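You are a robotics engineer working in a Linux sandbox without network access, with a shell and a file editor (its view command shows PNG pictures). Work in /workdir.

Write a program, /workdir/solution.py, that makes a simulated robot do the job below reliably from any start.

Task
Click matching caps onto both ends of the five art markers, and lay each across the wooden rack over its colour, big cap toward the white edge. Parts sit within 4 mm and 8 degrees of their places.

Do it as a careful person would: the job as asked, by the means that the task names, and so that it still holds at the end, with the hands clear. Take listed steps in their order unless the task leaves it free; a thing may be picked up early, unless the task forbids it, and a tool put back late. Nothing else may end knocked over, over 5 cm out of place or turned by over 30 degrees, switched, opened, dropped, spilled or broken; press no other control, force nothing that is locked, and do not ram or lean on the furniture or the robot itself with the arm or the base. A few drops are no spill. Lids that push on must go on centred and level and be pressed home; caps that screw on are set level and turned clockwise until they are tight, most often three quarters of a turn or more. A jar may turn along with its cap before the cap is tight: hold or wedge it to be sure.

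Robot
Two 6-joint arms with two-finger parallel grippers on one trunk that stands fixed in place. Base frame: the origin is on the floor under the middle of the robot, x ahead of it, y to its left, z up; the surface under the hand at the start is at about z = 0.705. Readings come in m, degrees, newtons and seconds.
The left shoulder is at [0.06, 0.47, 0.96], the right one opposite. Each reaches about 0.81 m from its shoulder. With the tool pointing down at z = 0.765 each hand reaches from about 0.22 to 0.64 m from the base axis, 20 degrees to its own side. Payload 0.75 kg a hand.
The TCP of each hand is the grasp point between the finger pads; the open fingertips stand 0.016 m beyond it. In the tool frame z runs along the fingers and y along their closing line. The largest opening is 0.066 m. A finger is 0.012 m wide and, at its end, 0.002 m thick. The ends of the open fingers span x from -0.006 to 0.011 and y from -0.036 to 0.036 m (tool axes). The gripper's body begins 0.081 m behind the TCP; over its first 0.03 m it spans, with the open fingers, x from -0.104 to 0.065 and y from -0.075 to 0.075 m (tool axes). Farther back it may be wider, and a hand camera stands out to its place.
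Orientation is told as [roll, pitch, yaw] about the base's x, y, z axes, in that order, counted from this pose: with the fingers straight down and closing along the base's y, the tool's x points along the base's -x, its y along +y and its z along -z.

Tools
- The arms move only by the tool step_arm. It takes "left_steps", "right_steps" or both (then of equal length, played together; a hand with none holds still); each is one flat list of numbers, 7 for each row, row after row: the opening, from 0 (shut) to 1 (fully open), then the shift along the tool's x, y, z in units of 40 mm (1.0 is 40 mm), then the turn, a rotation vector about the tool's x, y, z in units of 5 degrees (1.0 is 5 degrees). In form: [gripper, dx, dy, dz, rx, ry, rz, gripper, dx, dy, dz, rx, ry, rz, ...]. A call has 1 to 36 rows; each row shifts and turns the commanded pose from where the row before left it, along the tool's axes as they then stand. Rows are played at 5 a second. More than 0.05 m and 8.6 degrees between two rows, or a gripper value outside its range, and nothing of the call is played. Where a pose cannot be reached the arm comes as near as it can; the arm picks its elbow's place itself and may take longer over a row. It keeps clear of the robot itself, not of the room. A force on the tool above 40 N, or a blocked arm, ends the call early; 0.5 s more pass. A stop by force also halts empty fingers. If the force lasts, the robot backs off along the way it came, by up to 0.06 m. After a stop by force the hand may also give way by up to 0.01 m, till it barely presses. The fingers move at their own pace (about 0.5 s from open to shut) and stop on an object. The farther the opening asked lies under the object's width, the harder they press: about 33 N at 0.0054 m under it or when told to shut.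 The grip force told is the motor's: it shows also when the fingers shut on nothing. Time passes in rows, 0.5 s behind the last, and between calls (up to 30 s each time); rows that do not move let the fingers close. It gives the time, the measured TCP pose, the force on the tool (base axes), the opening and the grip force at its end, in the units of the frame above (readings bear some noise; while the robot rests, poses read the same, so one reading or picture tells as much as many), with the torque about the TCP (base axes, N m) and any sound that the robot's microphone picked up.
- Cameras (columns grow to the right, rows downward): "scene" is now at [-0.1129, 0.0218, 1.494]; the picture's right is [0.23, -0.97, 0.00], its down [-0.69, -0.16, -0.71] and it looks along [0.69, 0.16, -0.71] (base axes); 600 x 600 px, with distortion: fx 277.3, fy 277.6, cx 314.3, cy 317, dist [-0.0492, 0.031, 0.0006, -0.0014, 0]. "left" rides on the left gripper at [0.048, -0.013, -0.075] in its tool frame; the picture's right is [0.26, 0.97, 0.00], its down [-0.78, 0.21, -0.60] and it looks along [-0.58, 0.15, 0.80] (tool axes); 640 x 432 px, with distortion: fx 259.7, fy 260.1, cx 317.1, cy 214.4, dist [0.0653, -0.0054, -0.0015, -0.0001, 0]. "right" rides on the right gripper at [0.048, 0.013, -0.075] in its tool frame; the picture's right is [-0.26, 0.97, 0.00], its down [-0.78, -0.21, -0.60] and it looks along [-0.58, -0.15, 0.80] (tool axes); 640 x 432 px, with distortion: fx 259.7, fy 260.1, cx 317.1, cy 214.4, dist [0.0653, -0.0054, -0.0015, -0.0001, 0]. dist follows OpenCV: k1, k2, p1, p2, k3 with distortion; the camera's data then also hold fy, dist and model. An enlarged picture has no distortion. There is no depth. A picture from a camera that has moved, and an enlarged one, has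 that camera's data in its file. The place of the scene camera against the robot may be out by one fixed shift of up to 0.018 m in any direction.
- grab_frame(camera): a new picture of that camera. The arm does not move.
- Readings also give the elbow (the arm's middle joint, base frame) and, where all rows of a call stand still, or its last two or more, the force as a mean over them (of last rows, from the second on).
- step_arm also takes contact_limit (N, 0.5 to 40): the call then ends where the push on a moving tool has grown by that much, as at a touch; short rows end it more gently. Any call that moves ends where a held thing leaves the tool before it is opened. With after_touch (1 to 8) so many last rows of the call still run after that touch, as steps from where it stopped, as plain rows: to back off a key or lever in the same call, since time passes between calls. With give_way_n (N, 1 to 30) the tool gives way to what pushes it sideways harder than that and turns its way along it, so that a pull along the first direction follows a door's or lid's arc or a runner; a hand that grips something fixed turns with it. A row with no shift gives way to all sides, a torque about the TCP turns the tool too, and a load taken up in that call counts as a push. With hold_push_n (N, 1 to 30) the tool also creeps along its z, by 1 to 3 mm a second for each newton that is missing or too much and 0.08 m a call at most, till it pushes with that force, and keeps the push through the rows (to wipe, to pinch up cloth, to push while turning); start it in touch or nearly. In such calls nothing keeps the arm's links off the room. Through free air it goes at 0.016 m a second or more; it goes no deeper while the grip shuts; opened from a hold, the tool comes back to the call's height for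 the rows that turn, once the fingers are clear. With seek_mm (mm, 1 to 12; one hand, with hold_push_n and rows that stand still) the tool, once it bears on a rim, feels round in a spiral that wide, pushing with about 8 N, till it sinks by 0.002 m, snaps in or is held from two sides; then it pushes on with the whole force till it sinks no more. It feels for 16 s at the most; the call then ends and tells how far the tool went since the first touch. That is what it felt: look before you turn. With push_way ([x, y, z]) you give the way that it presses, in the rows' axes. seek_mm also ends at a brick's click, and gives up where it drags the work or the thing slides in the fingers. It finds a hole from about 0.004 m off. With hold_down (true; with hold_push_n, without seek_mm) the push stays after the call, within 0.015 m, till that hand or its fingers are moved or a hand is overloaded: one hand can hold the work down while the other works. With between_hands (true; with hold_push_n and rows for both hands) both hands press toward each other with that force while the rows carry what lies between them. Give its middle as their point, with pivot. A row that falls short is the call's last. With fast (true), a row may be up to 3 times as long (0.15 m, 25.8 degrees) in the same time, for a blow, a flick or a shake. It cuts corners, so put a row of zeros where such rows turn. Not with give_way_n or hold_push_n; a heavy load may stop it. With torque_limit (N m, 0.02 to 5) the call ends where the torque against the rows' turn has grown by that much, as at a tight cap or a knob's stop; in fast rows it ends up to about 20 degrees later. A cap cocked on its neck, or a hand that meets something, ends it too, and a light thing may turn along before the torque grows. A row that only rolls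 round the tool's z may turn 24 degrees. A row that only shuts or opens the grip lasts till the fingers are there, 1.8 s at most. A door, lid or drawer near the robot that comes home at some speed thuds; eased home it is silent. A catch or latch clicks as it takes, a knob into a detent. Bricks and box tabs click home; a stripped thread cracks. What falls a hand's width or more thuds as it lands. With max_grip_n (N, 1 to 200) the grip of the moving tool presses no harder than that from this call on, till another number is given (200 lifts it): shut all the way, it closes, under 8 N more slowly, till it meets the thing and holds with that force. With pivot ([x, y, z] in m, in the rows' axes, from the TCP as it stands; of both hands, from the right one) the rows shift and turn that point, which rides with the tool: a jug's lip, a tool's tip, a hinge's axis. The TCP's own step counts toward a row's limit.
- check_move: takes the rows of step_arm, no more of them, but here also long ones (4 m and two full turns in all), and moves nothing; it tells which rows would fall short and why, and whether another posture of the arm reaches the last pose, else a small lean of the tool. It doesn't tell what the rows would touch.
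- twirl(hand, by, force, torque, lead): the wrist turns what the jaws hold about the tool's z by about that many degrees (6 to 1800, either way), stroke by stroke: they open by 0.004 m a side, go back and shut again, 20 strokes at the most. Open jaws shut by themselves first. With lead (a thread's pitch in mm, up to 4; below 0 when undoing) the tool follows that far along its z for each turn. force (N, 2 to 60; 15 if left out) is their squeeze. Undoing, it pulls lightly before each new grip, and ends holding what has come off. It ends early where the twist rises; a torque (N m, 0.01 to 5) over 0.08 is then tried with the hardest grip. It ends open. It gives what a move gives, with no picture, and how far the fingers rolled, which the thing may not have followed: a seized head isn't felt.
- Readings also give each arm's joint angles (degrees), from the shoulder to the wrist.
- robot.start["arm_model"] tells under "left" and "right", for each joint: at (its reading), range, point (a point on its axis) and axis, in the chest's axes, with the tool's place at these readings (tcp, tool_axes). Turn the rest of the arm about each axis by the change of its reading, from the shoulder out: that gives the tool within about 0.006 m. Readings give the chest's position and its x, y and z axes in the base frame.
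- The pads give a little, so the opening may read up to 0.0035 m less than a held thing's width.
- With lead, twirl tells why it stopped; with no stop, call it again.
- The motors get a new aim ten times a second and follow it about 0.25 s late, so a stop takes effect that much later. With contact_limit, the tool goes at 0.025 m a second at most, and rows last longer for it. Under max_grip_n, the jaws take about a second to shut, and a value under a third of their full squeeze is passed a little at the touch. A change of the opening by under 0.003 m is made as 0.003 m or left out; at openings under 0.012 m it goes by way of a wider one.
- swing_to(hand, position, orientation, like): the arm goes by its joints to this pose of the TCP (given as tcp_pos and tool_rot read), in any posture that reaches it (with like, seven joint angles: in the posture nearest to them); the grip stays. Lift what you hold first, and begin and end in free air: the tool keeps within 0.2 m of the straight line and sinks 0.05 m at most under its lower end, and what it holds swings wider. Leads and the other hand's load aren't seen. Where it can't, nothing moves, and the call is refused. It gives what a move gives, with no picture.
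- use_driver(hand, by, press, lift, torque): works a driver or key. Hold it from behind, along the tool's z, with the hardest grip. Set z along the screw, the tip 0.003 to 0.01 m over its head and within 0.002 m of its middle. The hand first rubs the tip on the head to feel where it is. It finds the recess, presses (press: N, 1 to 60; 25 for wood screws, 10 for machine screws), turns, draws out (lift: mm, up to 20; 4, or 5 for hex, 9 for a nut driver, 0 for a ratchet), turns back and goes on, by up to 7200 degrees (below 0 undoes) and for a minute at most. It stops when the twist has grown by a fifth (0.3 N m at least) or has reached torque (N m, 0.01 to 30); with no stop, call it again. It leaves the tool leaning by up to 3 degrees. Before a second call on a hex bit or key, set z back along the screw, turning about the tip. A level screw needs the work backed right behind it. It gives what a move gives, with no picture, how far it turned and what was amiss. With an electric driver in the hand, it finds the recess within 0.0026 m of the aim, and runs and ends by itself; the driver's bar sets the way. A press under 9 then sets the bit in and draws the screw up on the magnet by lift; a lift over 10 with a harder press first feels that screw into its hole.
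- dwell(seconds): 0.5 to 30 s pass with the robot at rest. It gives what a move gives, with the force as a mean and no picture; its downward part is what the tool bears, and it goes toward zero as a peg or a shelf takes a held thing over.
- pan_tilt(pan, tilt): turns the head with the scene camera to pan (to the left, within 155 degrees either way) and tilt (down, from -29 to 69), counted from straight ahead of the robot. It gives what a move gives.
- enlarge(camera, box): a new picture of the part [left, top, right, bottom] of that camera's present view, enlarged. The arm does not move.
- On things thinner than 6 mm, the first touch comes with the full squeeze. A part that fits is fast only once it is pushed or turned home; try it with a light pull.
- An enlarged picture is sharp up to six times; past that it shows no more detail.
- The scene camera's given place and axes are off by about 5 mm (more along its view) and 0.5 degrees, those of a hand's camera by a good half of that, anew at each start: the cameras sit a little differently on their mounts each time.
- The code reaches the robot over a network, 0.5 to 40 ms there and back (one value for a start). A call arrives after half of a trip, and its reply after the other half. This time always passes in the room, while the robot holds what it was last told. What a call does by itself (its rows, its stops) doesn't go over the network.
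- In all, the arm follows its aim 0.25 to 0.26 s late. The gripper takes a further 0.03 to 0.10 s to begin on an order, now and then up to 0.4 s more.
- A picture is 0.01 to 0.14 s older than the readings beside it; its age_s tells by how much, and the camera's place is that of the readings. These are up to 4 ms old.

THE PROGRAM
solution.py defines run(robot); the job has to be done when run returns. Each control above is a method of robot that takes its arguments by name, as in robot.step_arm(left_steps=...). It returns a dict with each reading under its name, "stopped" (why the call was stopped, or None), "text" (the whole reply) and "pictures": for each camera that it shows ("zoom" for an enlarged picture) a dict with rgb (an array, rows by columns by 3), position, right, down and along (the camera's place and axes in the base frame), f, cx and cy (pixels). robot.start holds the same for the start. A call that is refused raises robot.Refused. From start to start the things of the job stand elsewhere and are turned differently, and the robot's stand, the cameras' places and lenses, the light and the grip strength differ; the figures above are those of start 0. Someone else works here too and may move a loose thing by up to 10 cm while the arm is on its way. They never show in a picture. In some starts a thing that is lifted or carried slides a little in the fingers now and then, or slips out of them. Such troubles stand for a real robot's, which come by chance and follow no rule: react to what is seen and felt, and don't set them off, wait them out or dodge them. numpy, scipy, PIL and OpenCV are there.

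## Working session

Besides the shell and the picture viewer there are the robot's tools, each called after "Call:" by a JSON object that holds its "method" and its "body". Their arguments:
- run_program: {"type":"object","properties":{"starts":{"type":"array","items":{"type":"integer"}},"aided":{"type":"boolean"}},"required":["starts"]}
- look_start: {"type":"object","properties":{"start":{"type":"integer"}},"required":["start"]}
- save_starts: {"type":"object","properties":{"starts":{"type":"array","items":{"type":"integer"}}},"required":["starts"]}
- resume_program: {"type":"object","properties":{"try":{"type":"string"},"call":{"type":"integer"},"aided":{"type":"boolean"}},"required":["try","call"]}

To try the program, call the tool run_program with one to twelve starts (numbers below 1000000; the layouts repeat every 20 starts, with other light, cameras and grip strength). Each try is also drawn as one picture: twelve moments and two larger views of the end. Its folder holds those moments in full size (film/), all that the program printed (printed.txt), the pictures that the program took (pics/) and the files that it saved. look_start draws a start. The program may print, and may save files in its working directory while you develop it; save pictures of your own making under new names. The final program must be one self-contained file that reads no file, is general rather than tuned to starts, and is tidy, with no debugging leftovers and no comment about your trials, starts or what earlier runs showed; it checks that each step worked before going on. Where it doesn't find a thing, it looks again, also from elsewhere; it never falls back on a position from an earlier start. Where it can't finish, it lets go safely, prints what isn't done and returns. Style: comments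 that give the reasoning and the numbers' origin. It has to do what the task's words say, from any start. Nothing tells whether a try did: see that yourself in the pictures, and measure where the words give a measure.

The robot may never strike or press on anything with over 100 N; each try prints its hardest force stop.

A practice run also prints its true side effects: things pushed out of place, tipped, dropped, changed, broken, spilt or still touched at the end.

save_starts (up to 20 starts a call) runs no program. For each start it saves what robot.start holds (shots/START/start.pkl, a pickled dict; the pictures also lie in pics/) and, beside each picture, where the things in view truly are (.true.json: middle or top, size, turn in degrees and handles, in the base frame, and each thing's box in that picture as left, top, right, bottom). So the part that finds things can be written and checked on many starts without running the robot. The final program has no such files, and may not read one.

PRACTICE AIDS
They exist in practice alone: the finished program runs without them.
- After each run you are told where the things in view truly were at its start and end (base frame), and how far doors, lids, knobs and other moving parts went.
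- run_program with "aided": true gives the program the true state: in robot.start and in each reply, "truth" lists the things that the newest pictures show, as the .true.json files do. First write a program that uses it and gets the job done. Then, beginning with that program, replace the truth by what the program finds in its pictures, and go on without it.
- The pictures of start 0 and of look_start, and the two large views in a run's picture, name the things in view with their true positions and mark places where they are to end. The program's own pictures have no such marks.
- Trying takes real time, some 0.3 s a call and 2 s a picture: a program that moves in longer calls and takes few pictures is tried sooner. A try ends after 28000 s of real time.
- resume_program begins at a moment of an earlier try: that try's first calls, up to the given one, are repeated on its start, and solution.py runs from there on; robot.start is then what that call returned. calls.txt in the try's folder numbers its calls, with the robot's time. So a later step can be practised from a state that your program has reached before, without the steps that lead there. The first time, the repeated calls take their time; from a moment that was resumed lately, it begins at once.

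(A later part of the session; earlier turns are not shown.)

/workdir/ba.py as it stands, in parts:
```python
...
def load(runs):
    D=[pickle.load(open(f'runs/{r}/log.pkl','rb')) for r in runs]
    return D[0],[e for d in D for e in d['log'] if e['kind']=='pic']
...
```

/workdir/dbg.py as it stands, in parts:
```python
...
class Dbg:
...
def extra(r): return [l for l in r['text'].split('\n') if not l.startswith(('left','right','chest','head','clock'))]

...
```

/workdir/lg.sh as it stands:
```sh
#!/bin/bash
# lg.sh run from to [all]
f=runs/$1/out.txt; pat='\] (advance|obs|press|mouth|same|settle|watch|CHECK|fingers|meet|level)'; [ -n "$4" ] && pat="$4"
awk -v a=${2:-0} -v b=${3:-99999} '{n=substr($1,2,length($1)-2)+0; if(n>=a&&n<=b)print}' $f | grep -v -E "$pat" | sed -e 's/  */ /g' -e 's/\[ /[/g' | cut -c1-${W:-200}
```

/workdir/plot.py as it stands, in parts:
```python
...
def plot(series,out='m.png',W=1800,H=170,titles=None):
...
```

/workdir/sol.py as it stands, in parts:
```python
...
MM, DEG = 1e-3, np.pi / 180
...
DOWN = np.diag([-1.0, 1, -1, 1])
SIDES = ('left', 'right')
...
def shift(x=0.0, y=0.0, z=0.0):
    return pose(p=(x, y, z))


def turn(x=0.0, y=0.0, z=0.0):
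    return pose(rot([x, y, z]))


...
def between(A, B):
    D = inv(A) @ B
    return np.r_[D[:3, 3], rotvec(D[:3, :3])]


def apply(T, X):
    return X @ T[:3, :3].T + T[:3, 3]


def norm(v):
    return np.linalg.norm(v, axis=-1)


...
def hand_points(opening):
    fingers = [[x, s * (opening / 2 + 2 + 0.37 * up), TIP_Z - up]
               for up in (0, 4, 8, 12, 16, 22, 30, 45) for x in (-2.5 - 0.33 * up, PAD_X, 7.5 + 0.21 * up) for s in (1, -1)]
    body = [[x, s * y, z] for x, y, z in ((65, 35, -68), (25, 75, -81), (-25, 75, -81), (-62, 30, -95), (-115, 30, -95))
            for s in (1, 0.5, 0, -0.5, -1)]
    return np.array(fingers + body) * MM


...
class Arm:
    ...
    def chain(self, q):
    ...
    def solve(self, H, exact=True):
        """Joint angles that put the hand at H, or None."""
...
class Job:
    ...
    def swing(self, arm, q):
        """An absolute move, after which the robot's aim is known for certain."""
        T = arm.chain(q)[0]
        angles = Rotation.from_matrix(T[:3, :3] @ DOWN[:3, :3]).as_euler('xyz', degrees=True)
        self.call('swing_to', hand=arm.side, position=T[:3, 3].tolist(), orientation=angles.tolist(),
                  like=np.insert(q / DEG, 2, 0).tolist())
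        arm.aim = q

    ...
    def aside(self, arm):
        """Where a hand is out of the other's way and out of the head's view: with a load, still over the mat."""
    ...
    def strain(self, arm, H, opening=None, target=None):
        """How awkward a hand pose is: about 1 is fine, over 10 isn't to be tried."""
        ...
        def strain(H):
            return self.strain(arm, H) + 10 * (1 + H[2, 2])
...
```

```bash
cd /workdir && W=230 ./lg.sh 023_start11 570 760 '\] (obs|mouth|same|CHECK|fingers|level)' | head -90
```

```text
[570] locate rack [0.59 0.51 0.04] True [498.25 -69.5 724.04] moved [-0.25 -0.05 0.01 -0. -0. -0.28]
[570] locate green marker [0.67 0.59 0.32] True [499.12 -70.03 737.14] moved [0.23 -0.23 0. -0. 0.01 0.36]
[570] misfit [0.64 0.08 0.1 0.66 inf]
[570] plan purple marker left 2.8 tilt -35 way -1 roll 0
[574] sight purple marker 0.84 [-0.03 0.1 -0. -0. -0. -0.37]
[578] settle left 3 [0.31 -0.75 -0.42] [-0.11 -0.19 0.05]
[583] plan small purple cap right 0.0 tilt 0 way 1 roll 0
[586] sight small purple cap 1.0 [-0.31 0.29 0. 0. -0. 0.05]
[591] settle right 4 [-0.54 -0.84 0.06] [-0.1 0.21 0.01]
[595] meet 0.0 [0.39, 0, 0]
[604] settle left 5 [38.3 -36.64 -64.39] [1.64 -0.27 -0.05]
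[610] settle right 5 [2.26 -37.18 -64.45] [-0.4 0.61 -0.93]
[612] advance 40 [50.2 -97.96 -115.11] [-0.55 0.93]
[614] advance 40 [59.64 -178.65 -215.7 ] [-0.54 0.96]
[616] advance 40 [52.87 -107.37 -136.35] [0.17 -0.28]
[618] advance 40 [67.83 -77.17 -149.72] [-1.98 -0.07]
[620] advance 32 [56.19 -72.81 -157.19] [-1.53 -0.75]
[622] advance 32 [55.57 -66.63 -158.05] [-2.01 -1.63]
[624] advance 32 [54.41 -56.69 -159.41] [-2.17 -2.56]
[626] advance 32 [52.97 -50.4 -160.24] [-2.06 -3.97]
[629] stage [55.82 -50.75 -163. ] [-0.78 -3.29]
[629] watch [55.56 -50.75 -162.96] [-0.42 -3.11]
[631] advance 29 [47.61 -42.44 -162.83] [-2.01 -5.43]
[633] advance 29 [45.64 -35.77 -162.17] [-2.35 -6.39]
[635] advance 29 [47.07 -26.78 -159.71] [-2.05 -6.83]
[637] advance 29 [44.32 -19.13 -158.5 ] [-1.05 -7.97]
[639] advance 26.0 [38.04 -13.7 -156.39] [-0.32 -7.96]
[641] advance 26.0 [27.75 -17.3 -154.28] [1.98 -5.18]
[644] advance 26.0 [-59.87 -133.54 -271.97] [1.84 3.89]
[649] advance 26.0 [-419.18 -408.68 -524.16] [-21.65 -48.45]
[657] advance 23.0 [-527.46 -528.72 -679.21] [-11.5 -56.07]
[666] advance 23.0 [-413.27 -114.39 -1210.16] [46.65 6.42]
[678] advance 23.0 [-349.89 -65.8 -1137.57] [15.34 54.73]
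[689] advance 23.0 [-170.69 462.44 -876.43] [24.86 -39.6 ]
[698] advance 20.0 [-1074.3 245.35 -389.73] [-28.23 -13.87]
[707] advance 20.0 [-1001.41 401.82 -668.33] [19.56 50.33]
[715] advance 20.0 [-697.17 935.64 -316.52] [50.79 22.13]
[724] advance 20.0 [-640.87 46.09 -997.59] [51.54 -24.54]
[727] watch [-652.95 43.86 -992.73] [51.71 -24.21]
[734] advance 19.0 [595.9 350.08 -743.25] [2.79 -31.43]
[742] advance 19.0 [110.67 -1356.42 -0.36] [9.16 27.78]
[750] advance 19.0 [1095.45 -509.89 170.4 ] [41.45 -22.82]
[757] advance 19.0 [1145.33 -25.77 -297.33] [21.58 -22.38]
```

View /workdir/runs/023_start11/film.png

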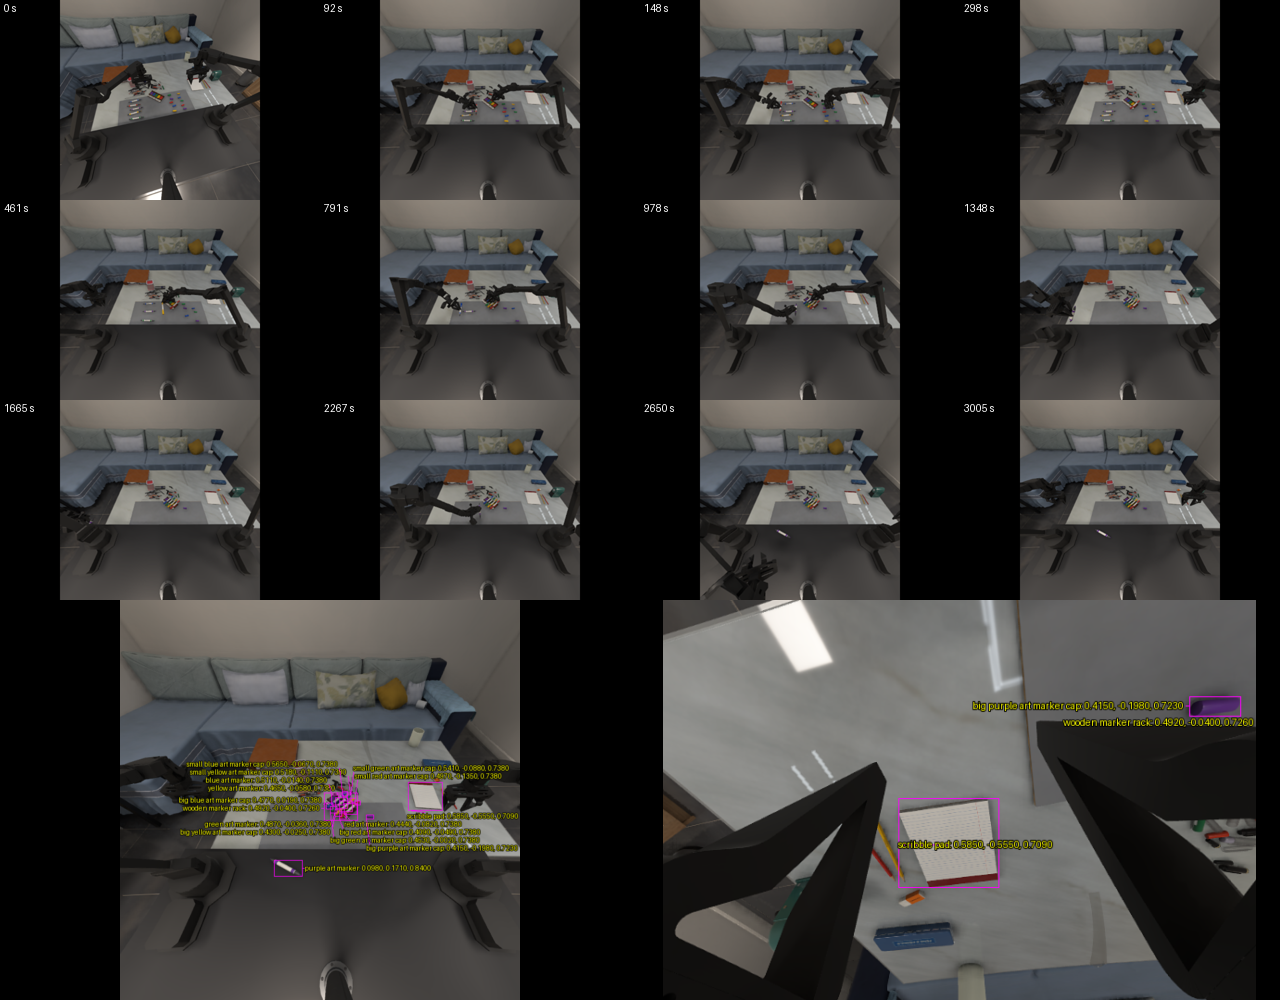

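```bash
cd /workdir && cat > lc.py <<'E'
import sys
from dbg import *
L=pickle.load(open(f'runs/{sys.argv[1]}/log.pkl','rb')); a,b=int(sys.argv[2]),int(sys.argv[3]); arms={x.side:x for x in L['arms']}
for e in L['log']:
    if a<=e['n']<=b and e['kind']=='call':
        r=e['r']
        print(e['n'],r['clock'],extra(r))
        for s in sys.argv[4:] or SIDES:
            A=arms[s]; print('   ',s[0],'tcp',np.array(r[s+'_tcp_pos'])/MM,'aim',A.chain(e['aim'][s])[0][:3,3]/MM,'q',(e['q'][s]/DEG).round(1),'aim-q',((e['aim'][s]-e['q'][s])/DEG).round(1),'F',r[s+'_contact_force'])
E
python3 lc.py 023_start11 592 612 | cut -c1-330
```

```text
592 952.7 []
    l tcp [373.9 259.2 805.7] aim [380.06 261.47 818.85] q [ 41.8  39.4  88.2 -15.3  83.7 -28.3] aim-q [-0.7 -2.5  0.8 -0.4 -0.7 -0.3] F [5.5, -5.0, -4.9]
    r tcp [ 265.2 -286.9  731.5] aim [ 266.32 -283.42  735.69] q [ 41.3  22.2 139.3   2.3  15.3 -46. ] aim-q [ 0.2 -0.8 -0.3  0.6  0.7 -0.5] F [2.5, 3.4, 1.0]
593 954.2 []
    l tcp [374.  259.2 806.1] aim [380.06 261.47 818.85] q [ 41.8  39.3  88.3 -15.3  83.6 -28.3] aim-q [-0.6 -2.4  0.8 -0.5 -0.7 -0.3] F [5.4, -4.3, -5.0]
    r tcp [ 265.1 -286.   745.5] aim [ 267.13 -281.93  754.31] q [ 41.4  19.1 139.5   2.4  18.  -46. ] aim-q [ 0.2 -1.9  0.1  0.8  0.6 -0.8] F [8.1, 5.6, -11.7]
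594 956.0 []
    l tcp [374.1 259.2 806.3] aim [380.06 261.47 818.85] q [ 41.8  39.3  88.3 -15.4  83.6 -28.3] aim-q [-0.7 -2.3  0.8 -0.4 -0.7 -0.3] F [4.1, -3.5, -2.8]
    r tcp [ 262.2 -285.1  801.5] aim [ 267.78 -278.62  812.12] q [ 41.4   6.9 139.5   2.9  29.9 -46.5] aim-q [ 0.1 -1.6 -0.9  0.4  0.9 -0.4] F [1.0, 1.2, -9.6]
596 964.2 []
    l tcp [344.1 135.  841.9] aim [339.49 107.19 833.29] q [  67.7   26.2  132.2 -121.2   52.8   36.5] aim-q [-11.3  -4.1   1.2 -41.4 -19.8  13.7] F [1.9, -8.2, -10.5]
    r tcp [ 420.9 -104.9  825.1] aim [467.69 -52.77 836.7 ] q [ 34.8  31.6 100.   52.6  36.5 -17.9] aim-q [  0.1   7.8 -11.7  14.5  -0.    7.6] F [-12.1, -6.8, 3.4]
597 967.4 []
    l tcp [337.  108.2 820.3] aim [339.49 107.19 833.29] q [  57.    23.9  132.9 -160.8   32.8   49.9] aim-q [-0.6 -1.8  0.4 -1.8  0.2  0.3] F [1.4, -1.0, -9.3]
    r tcp [464.6 -59.  828.2] aim [467.69 -52.77 836.7 ] q [ 34.6  39.4  89.5  66.9  36.2 -10.9] aim-q [ 0.3 -0.1 -1.2  0.2  0.3  0.6] F [-11.9, -7.9, 3.8]
598 968.1 []
    l tcp [337.1 108.4 820.3] aim [341.46  34.65 806.72] q [  57.    23.9  132.9 -160.6   32.7   49.6] aim-q [  5.5   8.9 -14.4  10.2  -2.9  -7.5] F [1.9, 1.1, -3.0]
    r tcp [464.9 -57.8 829.4] aim [467.45  20.22 819.46] q [ 34.6  39.5  89.4  67.5  36.3 -11.4] aim-q [  6.8   9.2 -15.7  -5.6  -2.3  12.6] F [-2.8, -4.0, 3.4]
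599 972.9 []
    l tcp [335.6 108.8 825.6] aim [341.46  34.65 806.72] q [  57.1   22.8  133.3 -160.5   32.2   48.8] aim-q [  5.4  10.  -14.9  10.1  -2.3  -6.7] F [-3.8, 9.5, 5.8]
    r tcp [464.5 -57.6 828.5] aim [467.45  20.22 819.46] q [ 34.7  39.5  89.5  68.   36.1 -12. ] aim-q [  6.7   9.2 -15.9  -6.1  -2.1  13.2] F [-0.3, -1.7, 4.3]
600 977.6 []
    l tcp [334.7 110.4 825.3] aim [341.46  34.65 806.72] q [  57.    22.6  133.6 -160.8   32.1   49.4] aim-q [  5.5  10.2 -15.2  10.4  -2.2  -7.3] F [-3.9, 7.7, 7.0]
    r tcp [464.3 -57.5 827.7] aim [467.45  20.22 819.46] q [ 34.7  39.6  89.5  67.9  36.1 -11.8] aim-q [  6.7   9.1 -15.8  -5.9  -2.2  13. ] F [-1.6, -1.4, 3.5]
601 982.6 []
    l tcp [335.4 110.1 826.6] aim [341.46  34.65 806.72] q [  57.    22.4  133.5 -160.5   32.    49.1] aim-q [  5.5  10.4 -15.1  10.2  -2.1  -7. ] F [-4.0, 7.3, 5.7]
    r tcp [464.1 -57.4 827.3] aim [467.45  20.22 819.46] q [ 34.7  39.7  89.5  67.9  36.1 -11.9] aim-q [  6.7   9.1 -15.8  -6.   -2.1  13.1] F [-1.2, -2.3, 2.7]
602 987.5 []
    l tcp [334.7 110.  825.6] aim [341.46  34.65 806.72] q [  57.1   22.5  133.6 -160.5   32.    49.1] aim-q [  5.4  10.2 -15.1  10.2  -2.2  -7. ] F [-4.7, 8.3, 6.6]
    r tcp [463.9 -57.6 826.4] aim [467.45  20.22 819.46] q [ 34.7  39.7  89.5  67.8  36.1 -11.8] aim-q [  6.7   9.  -15.8  -5.9  -2.1  13. ] F [-1.1, -0.6, 2.7]
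603 992.5 []
    l tcp [334.8 112.  826.8] aim [341.46  34.65 806.72] q [  56.9   22.2  134.  -160.9   32.2   49.3] aim-q [  5.7  10.6 -15.5  10.6  -2.3  -7.2] F [-5.8, 7.5, 4.2]
    r tcp [463.7 -57.6 826. ] aim [467.45  20.22 819.46] q [ 34.7  39.8  89.5  67.9  36.1 -11.9] aim-q [  6.7   8.9 -15.9  -6.   -2.1  13.1] F [-1.3, -1.0, 1.9]
604 997.4 []
    l tcp [334.8 112.3 827.8] aim [341.46  34.65 806.72] q [  56.9   22.   134.  -160.5   32.    49.1] aim-q [  5.6  10.8 -15.6  10.2  -2.2  -7. ] F [-3.7, 8.9, 4.7]
    r tcp [463.9 -57.7 825.7] aim [467.45  20.22 819.46] q [ 34.7  39.8  89.5  68.   36.1 -11.9] aim-q [  6.7   8.9 -15.8  -6.   -2.1  13.1] F [-1.2, -0.7, 1.7]
605 1002.1 []
    l tcp [335.  111.2 827.9] aim [341.46  34.65 806.72] q [  57.    22.1  133.8 -160.5   32.    49.1] aim-q [  5.6  10.7 -15.4  10.2  -2.2  -7. ] F [-2.8, 6.2, 3.4]
    r tcp [463.4 -59.2 827.3] aim [467.45  20.22 819.46] q [ 34.6  39.5  89.7  67.2  36.2 -11.4] aim-q [  6.7   9.3 -16.   -5.2  -2.3  12.6] F [-12.3, -8.5, 4.3]
606 1006.9 []
    l tcp [335.2 110.8 828.1] aim [341.46  34.65 806.72] q [  57.    22.1  133.8 -160.7   31.9   49.2] aim-q [  5.6  10.7 -15.3  10.4  -2.1  -7.1] F [-1.7, 4.0, 3.9]
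    r tcp [462.4 -59.3 828.2] aim [467.45  20.22 819.46] q [ 34.7  39.2  90.1  67.8  36.  -12.3] aim-q [  6.7   9.5 -16.5  -5.9  -2.1  13.5] F [-10.4, -8.4, 4.8]
607 1011.6 []
    l tcp [335.1 110.5 827.9] aim [341.46  34.65 806.72] q [  57.    22.1  133.7 -160.6   31.9   49.2] aim-q [  5.5  10.7 -15.3  10.3  -2.1  -7.1] F [-1.3, 3.7, 3.1]
    r tcp [462.4 -58.8 828.5] aim [467.45  20.22 819.46] q [ 34.7  39.2  90.   67.8  36.2 -12.1] aim-q [  6.7   9.5 -16.3  -5.9  -2.2  13.3] F [-10.4, -7.8, 4.9]
608 1016.4 []
    l tcp [335.  110.3 827.7] aim [341.46  34.65 806.72] q [  57.    22.2  133.7 -160.6   32.    49.2] aim-q [  5.5  10.6 -15.2  10.2  -2.1  -7.1] F [-0.9, 1.5, 3.1]
    r tcp [462.8 -58.9 828.2] aim [467.45  20.22 819.46] q [ 34.7  39.3  90.   67.7  36.1 -12. ] aim-q [  6.7   9.5 -16.3  -5.8  -2.1  13.2] F [-11.3, -9.4, 4.4]
609 1021.1 []
    l tcp [335.2 110.  827.5] aim [341.46  34.65 806.72] q [  57.    22.2  133.6 -160.6   31.9   49.2] aim-q [  5.5  10.5 -15.2  10.2  -2.1  -7. ] F [-1.6, 1.9, 2.9]
    r tcp [462.8 -59.4 828. ] aim [467.45  20.22 819.46] q [ 34.6  39.3  90.   67.7  36.1 -11.7] aim-q [  6.8   9.5 -16.3  -5.8  -2.2  12.9] F [-10.8, -8.4, 4.8]
610 1025.9 []
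    l tcp [335.1 109.9 827.2] aim [341.46  34.65 806.72] q [  57.    22.3  133.6 -160.6   31.8   49.1] aim-q [  5.5  10.5 -15.1  10.3  -2.   -7. ] F [-0.9, 1.9, 2.1]
    r tcp [462.6 -59.4 828.4] aim [467.45  20.22 819.46] q [ 34.6  39.2  90.   67.6  36.2 -12. ] aim-q [  6.8   9.5 -16.3  -5.7  -2.3  13.2] F [-11.2, -8.4, 4.9]
611 1033.6 []
    l tcp [280.9 137.7 862.3] aim [288.21  57.61 852.39] q [  60.3    9.9  145.9 -165.6   33.1   59. ] aim-q [  6.   11.1 -14.5   8.7   0.5  -4.6] F [0.8, 2.7, -8.3]
    r tcp [400.7 -40.2 861.1] aim [405.58  39.52 870.4 ] q [ 40.4  30.4 101.9  81.1  32.8 -15.9] aim-q [  6.7   7.5 -14.7  -3.4  -4.1  10.2] F [9.3, 6.5, -7.4]
612 1035.0 []
    l tcp [280.4 136.6 862.5] aim [288.21  57.61 852.39] q [  60.5   10.   145.8 -165.4   33.2   59. ] aim-q [  5.8  11.1 -14.4   8.4   0.4  -4.5] F [1.2, 1.8, -8.2]
    r tcp [400.5 -40.1 861.4] aim [405.58  39.52 870.4 ] q [ 40.4  30.4 101.9  81.   32.8 -15.8] aim-q [  6.7   7.5 -14.8  -3.3  -4.1  10.2] F [8.6, 6.3, -7.0]
```

```bash
cd /workdir && python3 - <<'E'
from dbg import *
L=pickle.load(open('runs/023_start11/log.pkl','rb'))
for e in L['log']:
    if e['n'] in (597,598,599) and e['kind']=='call':
        print(e['n'],e['r']['text']); print(e['r'].keys())
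E
sed -n 596,600p runs/023_start11/calls.txt | cut -c1-900
```

```text
597 clock: 967.4
left_tcp_pos: [0.337, 0.1082, 0.8203]
left_tool_rot: [50.9, 25.0, -153.5]
left_contact_force: [1.4, -1.0, -9.3]
left_mean force: [1.87, -1.11, -9.14]
left_ft_torque: [-0.27, -0.25, 0.44]
left_gripper_width: 0.0136
left_grip_force: 28.3
left_joint angles: [57.0, 23.9, 0.0, 132.9, -160.8, 32.8, 49.8]
left_elbow: [0.156, 0.322, 1.21]
right_tcp_pos: [0.4646, -0.059, 0.8282]
right_tool_rot: [46.6, -0.7, -6.4]
right_contact_force: [-11.9, -7.9, 3.8]
right_mean force: [-12.8, -8.65, 4.41]
right_ft_torque: [-0.13, -0.25, -0.09]
right_gripper_width: 0.0129
right_grip_force: 28.2
right_joint angles: [34.6, 39.5, 0.0, 89.5, 67.0, 36.3, -10.9]
right_elbow: [0.255, -0.3361, 1.154]
left joints allow a turn about the tool's z of: [220.0, -120.0]
right joints allow a turn about the tool's z of: [180.0, -160.0]
chest position: [0.0, -0.0001, 0.9601]
chest axes: [[1.0, 0.0, 0.0], [0.0, 1.0, 0.0], [0.0, 0.0, 1.0]]
head pan, tilt: [0.0, 53.1]
dict_keys(['stopped', 'text', 'clock', 'left_tcp_pos', 'left_tool_rot', 'left_contact_force', 'left_mean force', 'left_ft_torque', 'left_gripper_width', 'left_grip_force', 'left_joint angles', 'left_elbow', 'right_tcp_pos', 'right_tool_rot', 'right_contact_force', 'right_mean force', 'right_ft_torque', 'right_gripper_width', 'right_grip_force', 'right_joint angles', 'right_elbow', "left joints allow a turn about the tool's z of", "right joints allow a turn about the tool's z of", 'chest position', 'chest axes', 'head pan, tilt'])
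598 clock: 968.1
left_tcp_pos: [0.3371, 0.1084, 0.8203]
left_tool_rot: [50.8, 25.1, -153.5]
left_contact_force: [1.9, 1.1, -3.0]
left_ft_torque: [-0.07, 0.09, -0.11]
left_gripper_width: 0.0136
left_grip_force: 28.0
left_joint angles: [57.1, 23.9, 0.0, 132.9, -160.5, 32.8, 49.5]
left_elbow: [0.156, 0.322, 1.21]
left hand out of reach, approached as far as the arm can: row 1 (row 1: the arm would meet the robot's body; short by 0.007 m and 1.0 degrees)
right_tcp_pos: [0.4649, -0.0578, 0.8294]
right_tool_rot: [47.0, -0.8, -6.3]
right_contact_force: [-2.8, -4.0, 3.4]
right_ft_torque: [0.01, 0.23, 0.31]
right_gripper_width: 0.0129
right_grip_force: 28.2
right_joint angles: [34.6, 39.5, 0.0, 89.4, 67.6, 36.3, -11.6]
right_elbow: [0.255, -0.3361, 1.154]
left joints allow a turn about the tool's z of: [220.0, -120.0]
right joints allow a turn about the tool's z of: [180.0, -160.0]
chest position: [0.0, -0.0001, 0.9601]
chest axes: [[1.0, 0.0, 0.0], [0.0, 1.0, 0.0], [0.0, 0.0, 1.0]]
head pan, tilt: [0.0, 53.1]
dict_keys(['stopped', 'text', 'clock', 'left_tcp_pos', 'left_tool_rot', 'left_contact_force', 'left_ft_torque', 'left_gripper_width', 'left_grip_force', 'left_joint angles', 'left_elbow', 'left hand out of reach, approached as far as the arm can', 'right_tcp_pos', 'right_tool_rot', 'right_contact_force', 'right_ft_torque', 'right_gripper_width', 'right_grip_force', 'right_joint angles', 'right_elbow', "left joints allow a turn about the tool's z of", "right joints allow a turn about the tool's z of", 'chest position', 'chest axes', 'head pan, tilt'])
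599 clock: 972.9
left_tcp_pos: [0.3356, 0.1088, 0.8256]
left_tool_rot: [50.8, 25.5, -154.0]
left_contact_force: [-3.8, 9.5, 5.8]
left_mean force: [-4.29, 8.99, 4.89]
left_ft_torque: [-0.08, -0.1, -0.06]
left_gripper_width: 0.0136
left_grip_force: 27.9
left_joint angles: [57.1, 22.7, 0.0, 133.4, -160.5, 32.2, 48.9]
left_elbow: [0.153, 0.3259, 1.2139]
right_tcp_pos: [0.4645, -0.0576, 0.8285]
right_tool_rot: [47.1, -0.9, -6.3]
right_contact_force: [-0.3, -1.7, 4.3]
right_mean force: [-1.06, -1.84, 3.61]
right_ft_torque: [-0.02, 0.15, 0.23]
right_gripper_width: 0.0129
right_grip_force: 28.4
right_joint angles: [34.7, 39.6, 0.0, 89.5, 67.8, 36.2, -11.8]
right_elbow: [0.255, -0.3349, 1.153]
left joints allow a turn about the tool's z of: [220.0, -120.0]
chest position: [0.0, -0.0001, 0.9601]
chest axes: [[1.0, 0.0, 0.0], [0.0, 1.0, 0.0], [0.0, 0.0, 1.0]]
head pan, tilt: [0.0, 53.1]
dict_keys(['stopped', 'text', 'clock', 'left_tcp_pos', 'left_tool_rot', 'left_contact_force', 'left_mean force', 'left_ft_torque', 'left_gripper_width', 'left_grip_force', 'left_joint angles', 'left_elbow', 'right_tcp_pos', 'right_tool_rot', 'right_contact_force', 'right_mean force', 'right_ft_torque', 'right_gripper_width', 'right_grip_force', 'right_joint angles', 'right_elbow', "left joints allow a turn about the tool's z of", 'chest position', 'chest axes', 'head pan, tilt'])
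596 964.2 s step_arm
597 967.4 s step_arm
598 968.1 s step_arm
599 972.9 s step_arm
600 977.6 s step_arm
```

```bash
cd /workdir && grep -l "out of reach, approached" runs/*/log.pkl; cat > solution.py <<'E'
import sys; sys.path.insert(0,'/workdir')
from dbg import *
def run(robot):
    d=Dbg(); j=Job(robot); rng=np.random.default_rng(0); out=[]
    for arm in j.arms: j.swing(arm, arm.solve(j.aside(arm)))
    n=0
    while n<420:
        arm=j.arms[n%2]
        p=[rng.uniform(0.24,0.42),rng.uniform(-0.1,0.3)*arm.outward,rng.uniform(0.72,0.86)]
        H=shift(*p)@turn(z=rng.uniform(-np.pi,np.pi))@turn(x=rng.uniform(-50,50)*DEG)@turn(y=rng.uniform(-35,35)*DEG)@DOWN
        if j.strain(arm,H)>5: continue
        P=apply(H,hand_points(30))
        if P[:,0].min()>0.26: continue
        n+=1
        q=arm.solve(H)
        if q is None: continue
        path=[arm.chain(arm.aim)[0]]+[arm.chain(arm.aim+(q-arm.aim)*s)[0] for s in np.linspace(0,1,9)[1:]]
        rows=np.array([np.r_[0.3,between(A,B)/np.repeat([40*MM,5*DEG],3)] for A,B in zip(path,path[1:])])
        try: r=robot.check_move(**{arm.side+'_steps':rows.ravel().tolist()})
        except robot.Refused as e: print('refused',e); continue
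        out.append((arm.side,H,q,r['text']))
        if n<6: print(r['text'][:300])
    pickle.dump((out,j.arms),open('probe.pkl','wb'))
E
```

```text
runs/006_start0/log.pkl
runs/023_start11/log.pkl
```

Call:
{"method": "run_program", "body": {"starts": [11], "aided": true}}

```text
start 11: the program ran to its end; ended at 18 s after 422 calls; force stops 0; side effects: none; picture: runs/024_start11/film.png
truly, at the start (base frame, m): wooden marker rack middle [0.492, -0.04, 0.726], turned 136.0 degrees; red art marker middle [0.422, 0.195, 0.721], turned 104.0 degrees; yellow art marker middle [0.331, 0.19, 0.721], turned 112.0 degrees; green art marker middle [0.27, 0.175, 0.721], turned 105.0 degrees; blue art marker middle [0.479, 0.18, 0.721], turned 111.0 degrees; purple art marker middle [0.377, 0.17, 0.721], turned 109.0 degrees; big red art marker cap middle [0.37, -0.183, 0.722], turned 115.0 degrees; small red art marker cap middle [0.31, -0.291, 0.721], turned 106.0 degrees; big yellow art marker cap middle [0.264, -0.188, 0.722], turned 105.0 degrees; small yellow art marker cap middle [0.468, -0.295, 0.721], turned 83.0 degrees; big green art marker cap middle [0.472, -0.188, 0.722], turned 118.0 degrees; small green art marker cap middle [0.367, -0.3, 0.721], turned 87.0 degrees; big blue art marker cap middle [0.322, -0.203, 0.722], turned 123.0 degrees; small blue art marker cap middle [0.413, -0.285, 0.721], turned 101.0 degrees; big purple art marker cap middle [0.415, -0.198, 0.722], turned 101.0 degrees; small purple art marker cap middle [0.266, -0.297, 0.721], turned 92.0 degrees
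truly, at the end (base frame, m): wooden marker rack middle [0.492, -0.04, 0.726], turned 136.0 degrees; red art marker middle [0.422, 0.195, 0.721], turned 104.0 degrees; yellow art marker middle [0.331, 0.19, 0.721], turned 112.0 degrees; green art marker middle [0.27, 0.175, 0.721], turned 105.0 degrees; blue art marker middle [0.479, 0.18, 0.721], turned 111.0 degrees; purple art marker middle [0.377, 0.17, 0.721], turned 109.0 degrees; big red art marker cap middle [0.37, -0.183, 0.722], turned 115.0 degrees; small red art marker cap middle [0.31, -0.291, 0.721], turned 106.0 degrees; big yellow art marker cap middle [0.264, -0.188, 0.722], turned 105.0 degrees; small yellow art marker cap middle [0.468, -0.295, 0.721], turned 83.0 degrees; big green art marker cap middle [0.472, -0.188, 0.722], turned 118.0 degrees; small green art marker cap middle [0.367, -0.3, 0.721], turned 87.0 degrees; big blue art marker cap middle [0.322, -0.203, 0.722], turned 123.0 degrees; small blue art marker cap middle [0.413, -0.285, 0.721], turned 101.0 degrees; big purple art marker cap middle [0.415, -0.198, 0.722], turned 101.0 degrees; small purple art marker cap middle [0.266, -0.297, 0.721], turned 92.0 degrees
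every row is in reach
right hand would fall short: row 8 (row 8: the arm would meet the robot's body; short by 0.035 m and 12.0 degrees; no clear posture reaches the last pose from here; it does with the tool turned by [10.0, 11.0, 3.0] degrees about the base axes)
every row is in reach
every row is in reach
every row is in reach
```

```bash
cd /workdir && cat > pb.py <<'E'
from dbg import *
import re,collections
out,arms=pickle.load(open('runs/024_start11/probe.pkl','rb'))
print(collections.Counter(re.sub(r'[-\d.]+','',t)[:90] for s,H,q,t in out).most_common(12))
import matplotlib; matplotlib.use('Agg'); import matplotlib.pyplot as plt
fig,ax=plt.subplots(1,2,figsize=(14,6))
for s,H,q,t in out:
    bad='body' in t
    P=apply(H,hand_points(30))[-25:]
    k=P[:,0].argmin(); p=P[k]
    c='r' if bad else 'g' if 'every' in t else 'b'
    ax[0].plot(p[0],p[2],c+'.'); ax[1].plot(p[0],abs(p[1]),c+'.')
for a in ax: a.grid()
plt.savefig('m.png',dpi=80)
E
python3 pb.py
```

```text
[('every row is in reach', 343), ("right hand would fall short: row  (row : the arm would meet the robot's body; short by  m ", 38), ("left hand would fall short: row  (row : the arm would meet the robot's body; short by  m a", 34), ("right hand would fall short: row ,  (row : the arm would meet the robot's body; short by  ", 2), ("right hand would fall short: row , ,  (row : the arm would meet the robot's body; short by", 1), ("left hand would fall short: row ,  (row : the arm would meet the robot's body; short by  m", 1), ("left hand would fall short: row , ,  (row : the arm would meet the robot's body; short by ", 1)]Traceback (most recent call last):
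  File "/workdir/pb.py", line 5, in <module>
    import matplotlib; matplotlib.use('Agg'); import matplotlib.pyplot as plt
    ^^^^^^^^^^^^^^^^^
ModuleNotFoundError: No module named 'matplotlib'
```

View /workdir/m.png

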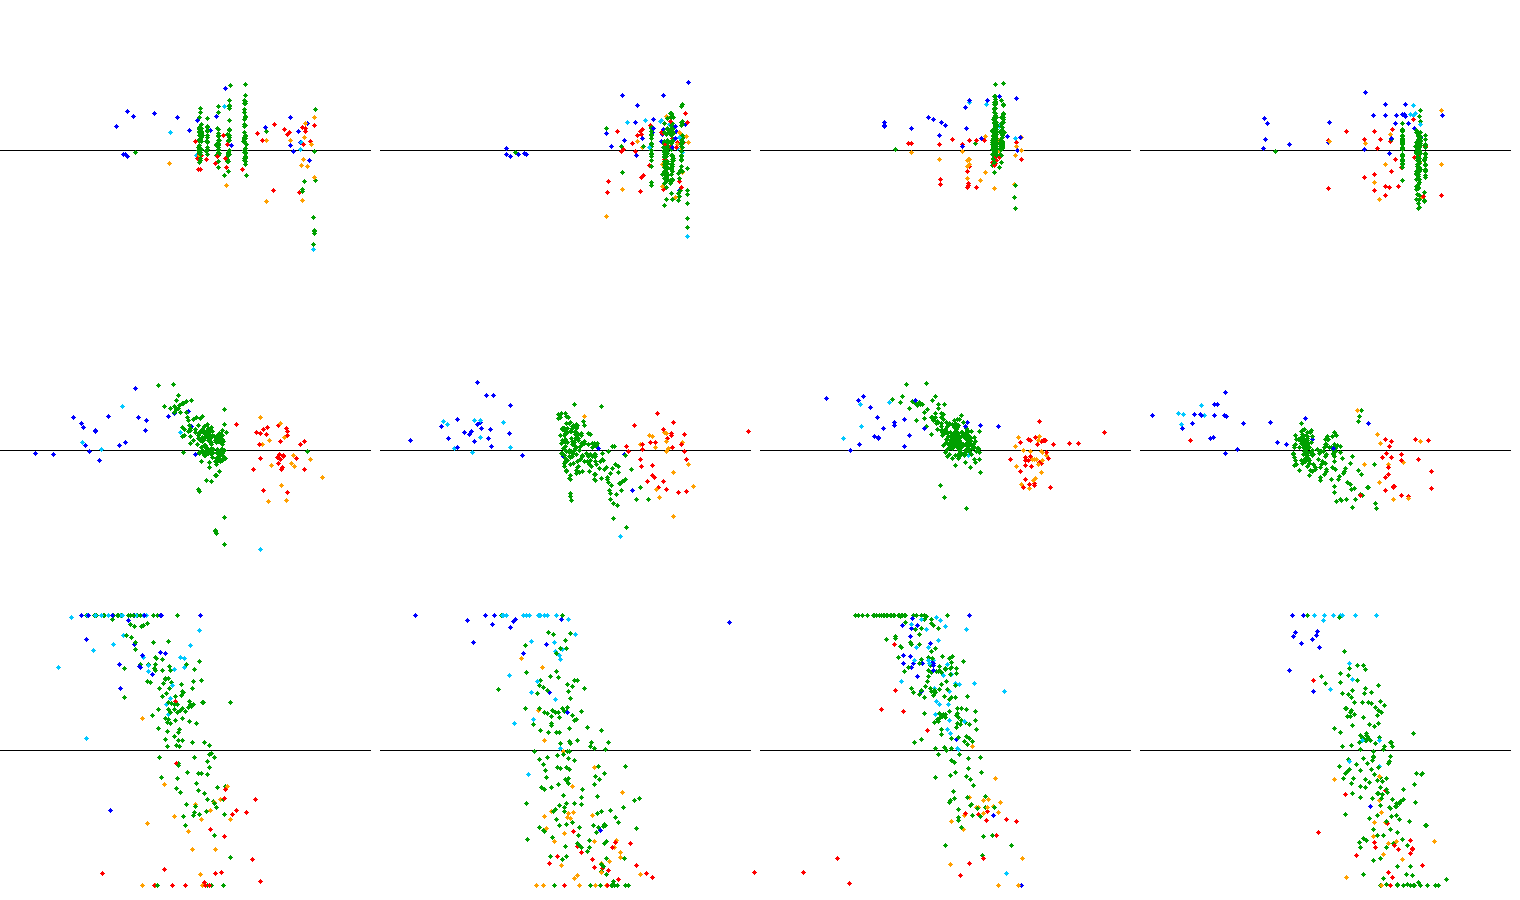

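```bash
cd /workdir && cat > pb.py <<'E'
from dbg import *
import re,collections
out,arms=pickle.load(open('runs/024_start11/probe.pkl','rb'))
bad=np.array(['body' in t for s,H,q,t in out])
A={a.side:a for a in arms}
body=hand_points(30)
best=[]
def gap(P,X,Z): 
    d=np.maximum(P[...,[0,2]]-[X,Z],0); inside=np.maximum(P[...,0]-X,P[...,2]-Z)
    return np.where(inside<0,inside,norm(d)).min(-1)
for name,extra_ in (('plain',np.zeros((0,3))),('wrist',np.array([[x,y,-180] for x,y in((35,0),(-35,0),(0,35),(0,-35))])*MM),('cam',np.array([[x,y,-110] for x,y in((85,20),(85,-20))])*MM)):
  pts=np.vstack([body,extra_])
  P=np.array([apply(H,pts) for s,H,q,t in out]); best=[]
  for X in np.arange(.12,.24,.005):
    for Z in np.arange(.78,.9,.005):
        g=gap(P,X,Z); best.append((np.sum(g[~bad]<g[bad].max()),X,Z,g[bad].max(),g[~bad].min()))
  print(name,np.array(sorted(best)[:4]).round(3).tolist())
pts=body;P=np.array([apply(H,pts) for s,H,q,t in out]); g=gap(P,.18,.83)
for i in np.argsort(-np.where(bad,g,-1))[:10]:
    s,H,q,t=out[i]; k=np.argmin(norm(np.maximum(P[i][:,[0,2]]-[.18,.83],0))); print(s,round(g[i]/MM),pts[k]/MM,P[i][k]/MM,(q/DEG).round(),t[60:130])
print(A['left'].wrist)
E
python3 pb.py
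```

```text
plain [[44.0, 0.145, 0.78, 0.064, 0.023], [48.0, 0.15, 0.78, 0.062, 0.018], [49.0, 0.14, 0.78, 0.069, 0.028], [51.0, 0.15, 0.785, 0.059, 0.018]]
wrist [[15.0, 0.155, 0.81, 0.033, 0.01], [16.0, 0.12, 0.79, 0.07, 0.047], [16.0, 0.12, 0.795, 0.067, 0.046], [16.0, 0.12, 0.8, 0.065, 0.045]]
cam [[47.0, 0.145, 0.78, 0.064, 0.021], [51.0, 0.15, 0.78, 0.062, 0.016], [52.0, 0.14, 0.78, 0.069, 0.026], [54.0, 0.15, 0.785, 0.059, 0.016]]
right 29 [-25.  75. -81.] [209.14 -12.83 749.68] [ 75.  45. 105. -97.  44.  75.] t the robot's body; short by 0.022 m and 3.0 degrees; no clear posture
right 18 [ 65.  35. -68.] [198.12 -84.59 738.21] [ 76.  51.  89. -49.  66.  74.] t the robot's body; short by 0.013 m and 2.0 degrees; no clear posture
right 12 [-115.   30.  -95.] [125.18 -99.4  842.37] [ 79.  16. 131. -57.  51.   6.] t the robot's body; short by 0.021 m and 6.0 degrees; no clear posture
left 7 [-25.  75. -81.] [186.91 -94.2  761.1 ] [  81.   62.   58.  -59.   58. -137.]  the robot's body; short by 0.014 m and 4.0 degrees; no clear posture 
left 5 [ 25.  75. -81.] [157.11  72.17 835.39] [ 68.  32. 104. -14.  39. 156.]  the robot's body; short by 0.019 m and 2.0 degrees; no clear posture 
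right 4 [-115.   30.  -95.] [184.1   58.77 772.27] [  72.   47.   92. -100.   30.    7.] t the robot's body; short by 0.008 m and 1.0 degrees; no clear posture
left 3 [ 25.  75. -81.] [174.    93.02 832.67] [  66.   24.  125. -116.   13. -101.]  the robot's body; short by 0.005 m and 2.0 degrees; no clear posture 
right 3 [-25.  75. -81.] [178.79 -60.02 832.61] [ 76.  34.  99. -32.  77.  34.] t the robot's body; short by 0.009 m and 1.0 degrees; no clear posture
right 1 [-25. -75. -81.] [181.44 -37.87 801.19] [  76.   45.   84.  -43.   63. -159.] t the robot's body; short by 0.007 m and 2.0 degrees; no clear posture
right 1 [-25.  75. -81.] [ 153.74 -203.44  831.28] [ 65.  22. 126. -27.  36. -32.] t the robot's body; short by 0.025 m and 7.0 degrees; no clear posture
[-0.  -0.  -0.2]
```

```bash
cd /workdir && cat > pb.py <<'E'
from dbg import *
out,arms=pickle.load(open('runs/024_start11/probe.pkl','rb'))
bad=np.array(['body' in t for s,H,q,t in out])
L=pickle.load(open('runs/023_start11/log.pkl','rb')); e=[e for e in L['log'] if e['n']==597][0]; A=L['arms'][0]
Hs=[H for s,H,q,t in out]+[A.chain(e['q']['left'])[0]]; bad=np.r_[bad,True]
body=hand_points(30)
def gap(P,X,Z): 
    d=np.maximum(P[...,[0,2]]-[X,Z],0); inside=np.maximum(P[...,0]-X,P[...,2]-Z)
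    return np.where(inside<0,inside,norm(d)).min(-1)
P=np.array([apply(H,body) for H in Hs]); best=[]
W={z:np.array([apply(H,np.array([[0,0,-z*MM]])) for H in Hs]) for z in(130,150,170,200,220)}
for X in np.arange(.13,.21,.005):
  for Z in np.arange(.78,.87,.005):
    g0=gap(P,X,Z)
    for z in W:
      for r in (30,40,50,60,70):
        g=np.minimum(g0,gap(W[z],X,Z)-r*MM); best.append((np.sum(g[~bad]<g[bad].max()),X,Z,z,r,g[bad].max(),g[~bad].min(),g[-1]))
print(np.array(sorted(best)[:12]).round(3).tolist())
_,X,Z,z,r,*_=sorted(best)[0]
g0=gap(P,X,Z); g1=gap(W[z],X,Z)-r*MM; g=np.minimum(g0,g1)
for i in np.argsort(-np.where(bad,g,-1))[:8]: print('bad',i,round(g0[i]/MM),round(g1[i]/MM),Hs[i][:3,3]/MM,i<len(out) and ((out[i][2]/DEG).round(),out[i][3][60:120]))
for i in np.argsort(np.where(~bad,g,1))[:8]: print('ok',i,round(g0[i]/MM),round(g1[i]/MM),Hs[i][:3,3]/MM,(out[i][2]/DEG).round())
E
python3 pb.py
```

```text
[[14.0, 0.145, 0.8, 130.0, 40.0, 0.044, 0.02, 0.044], [14.0, 0.145, 0.8, 150.0, 30.0, 0.044, 0.02, 0.044], [14.0, 0.145, 0.8, 150.0, 40.0, 0.044, 0.02, 0.044], [14.0, 0.145, 0.8, 170.0, 30.0, 0.044, 0.02, 0.044], [14.0, 0.145, 0.8, 170.0, 40.0, 0.044, 0.02, 0.044], [14.0, 0.145, 0.8, 200.0, 40.0, 0.044, 0.02, 0.044], [14.0, 0.145, 0.8, 200.0, 50.0, 0.044, 0.02, 0.044], [14.0, 0.145, 0.8, 220.0, 50.0, 0.044, 0.02, 0.044], [14.0, 0.145, 0.8, 220.0, 60.0, 0.044, 0.02, 0.044], [14.0, 0.15, 0.805, 130.0, 40.0, 0.039, 0.015, 0.039], [14.0, 0.15, 0.805, 150.0, 30.0, 0.039, 0.015, 0.039], [14.0, 0.15, 0.805, 150.0, 40.0, 0.039, 0.015, 0.039]]
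bad 420 44 110 [337.  108.2 820.3] False
bad 186 44 87 [280.14  75.3  797.57] (array([  66.,   24.,  125., -116.,   13., -101.]), " the robot's body; short by 0.005 m and 2.0 degrees; no clea")
bad 385 43 92 [ 249.62 -147.73  822.58] (array([ 76.,  34.,  99., -32.,  77.,  34.]), "t the robot's body; short by 0.009 m and 1.0 degrees; no cle")
bad 381 42 92 [ 243.84 -194.11  832.43] (array([ 79.,  16., 131., -57.,  51.,   6.]), "t the robot's body; short by 0.021 m and 6.0 degrees; no cle")
bad 108 39 88 [261.41  50.76 791.15] (array([ 74.,  36.,  94., -30.,  53., 151.]), " the robot's body; short by 0.007 m and 1.0 degrees; no clea")
bad 253 64 39 [320.54 -32.85 750.99] (array([ 75.,  45., 105., -97.,  44.,  75.]), "t the robot's body; short by 0.022 m and 3.0 degrees; no cle")
bad 287 39 80 [336.    56.86 780.73] (array([  72.,   47.,   92., -100.,   30.,    7.]), "t the robot's body; short by 0.008 m and 1.0 degrees; no cle")
bad 314 39 88 [281.18 209.12 826.48] (array([  66.,   10.,  149., -119.,   32., -121.]), " the robot's body; short by 0.01 m and 5.0 degrees; no clear")
ok 215 20 72 [252.13  72.69 755.68] [ 75.  60.  51. -15.  69. 102.]
ok 392 23 99 [247.89 114.75 743.98] [ 64.  67.  53.  -5. 111. -70.]
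ok 173 27 73 [256.71 -23.27 747.62] [ 71.  45.  84. -16.  53.  64.]
ok 387 30 86 [253.07  87.88 801.46] [ 80.  56.  54. -30.  67. 128.]
ok 303 31 87 [249.01  99.9  779.3 ] [ 76.  61.  45. -15.  69. 114.]
ok 20 35 110 [316.27 134.52 737.18] [ 50.  31. 125. 132.   7.  79.]
ok 88 35 73 [253.54 -89.81 750.14] [  68.   47.   87.   48.   13. -113.]
ok 107 37 100 [ 294.69 -265.86  746.42] [ 23.  26. 147. 118.  33. 120.]
```

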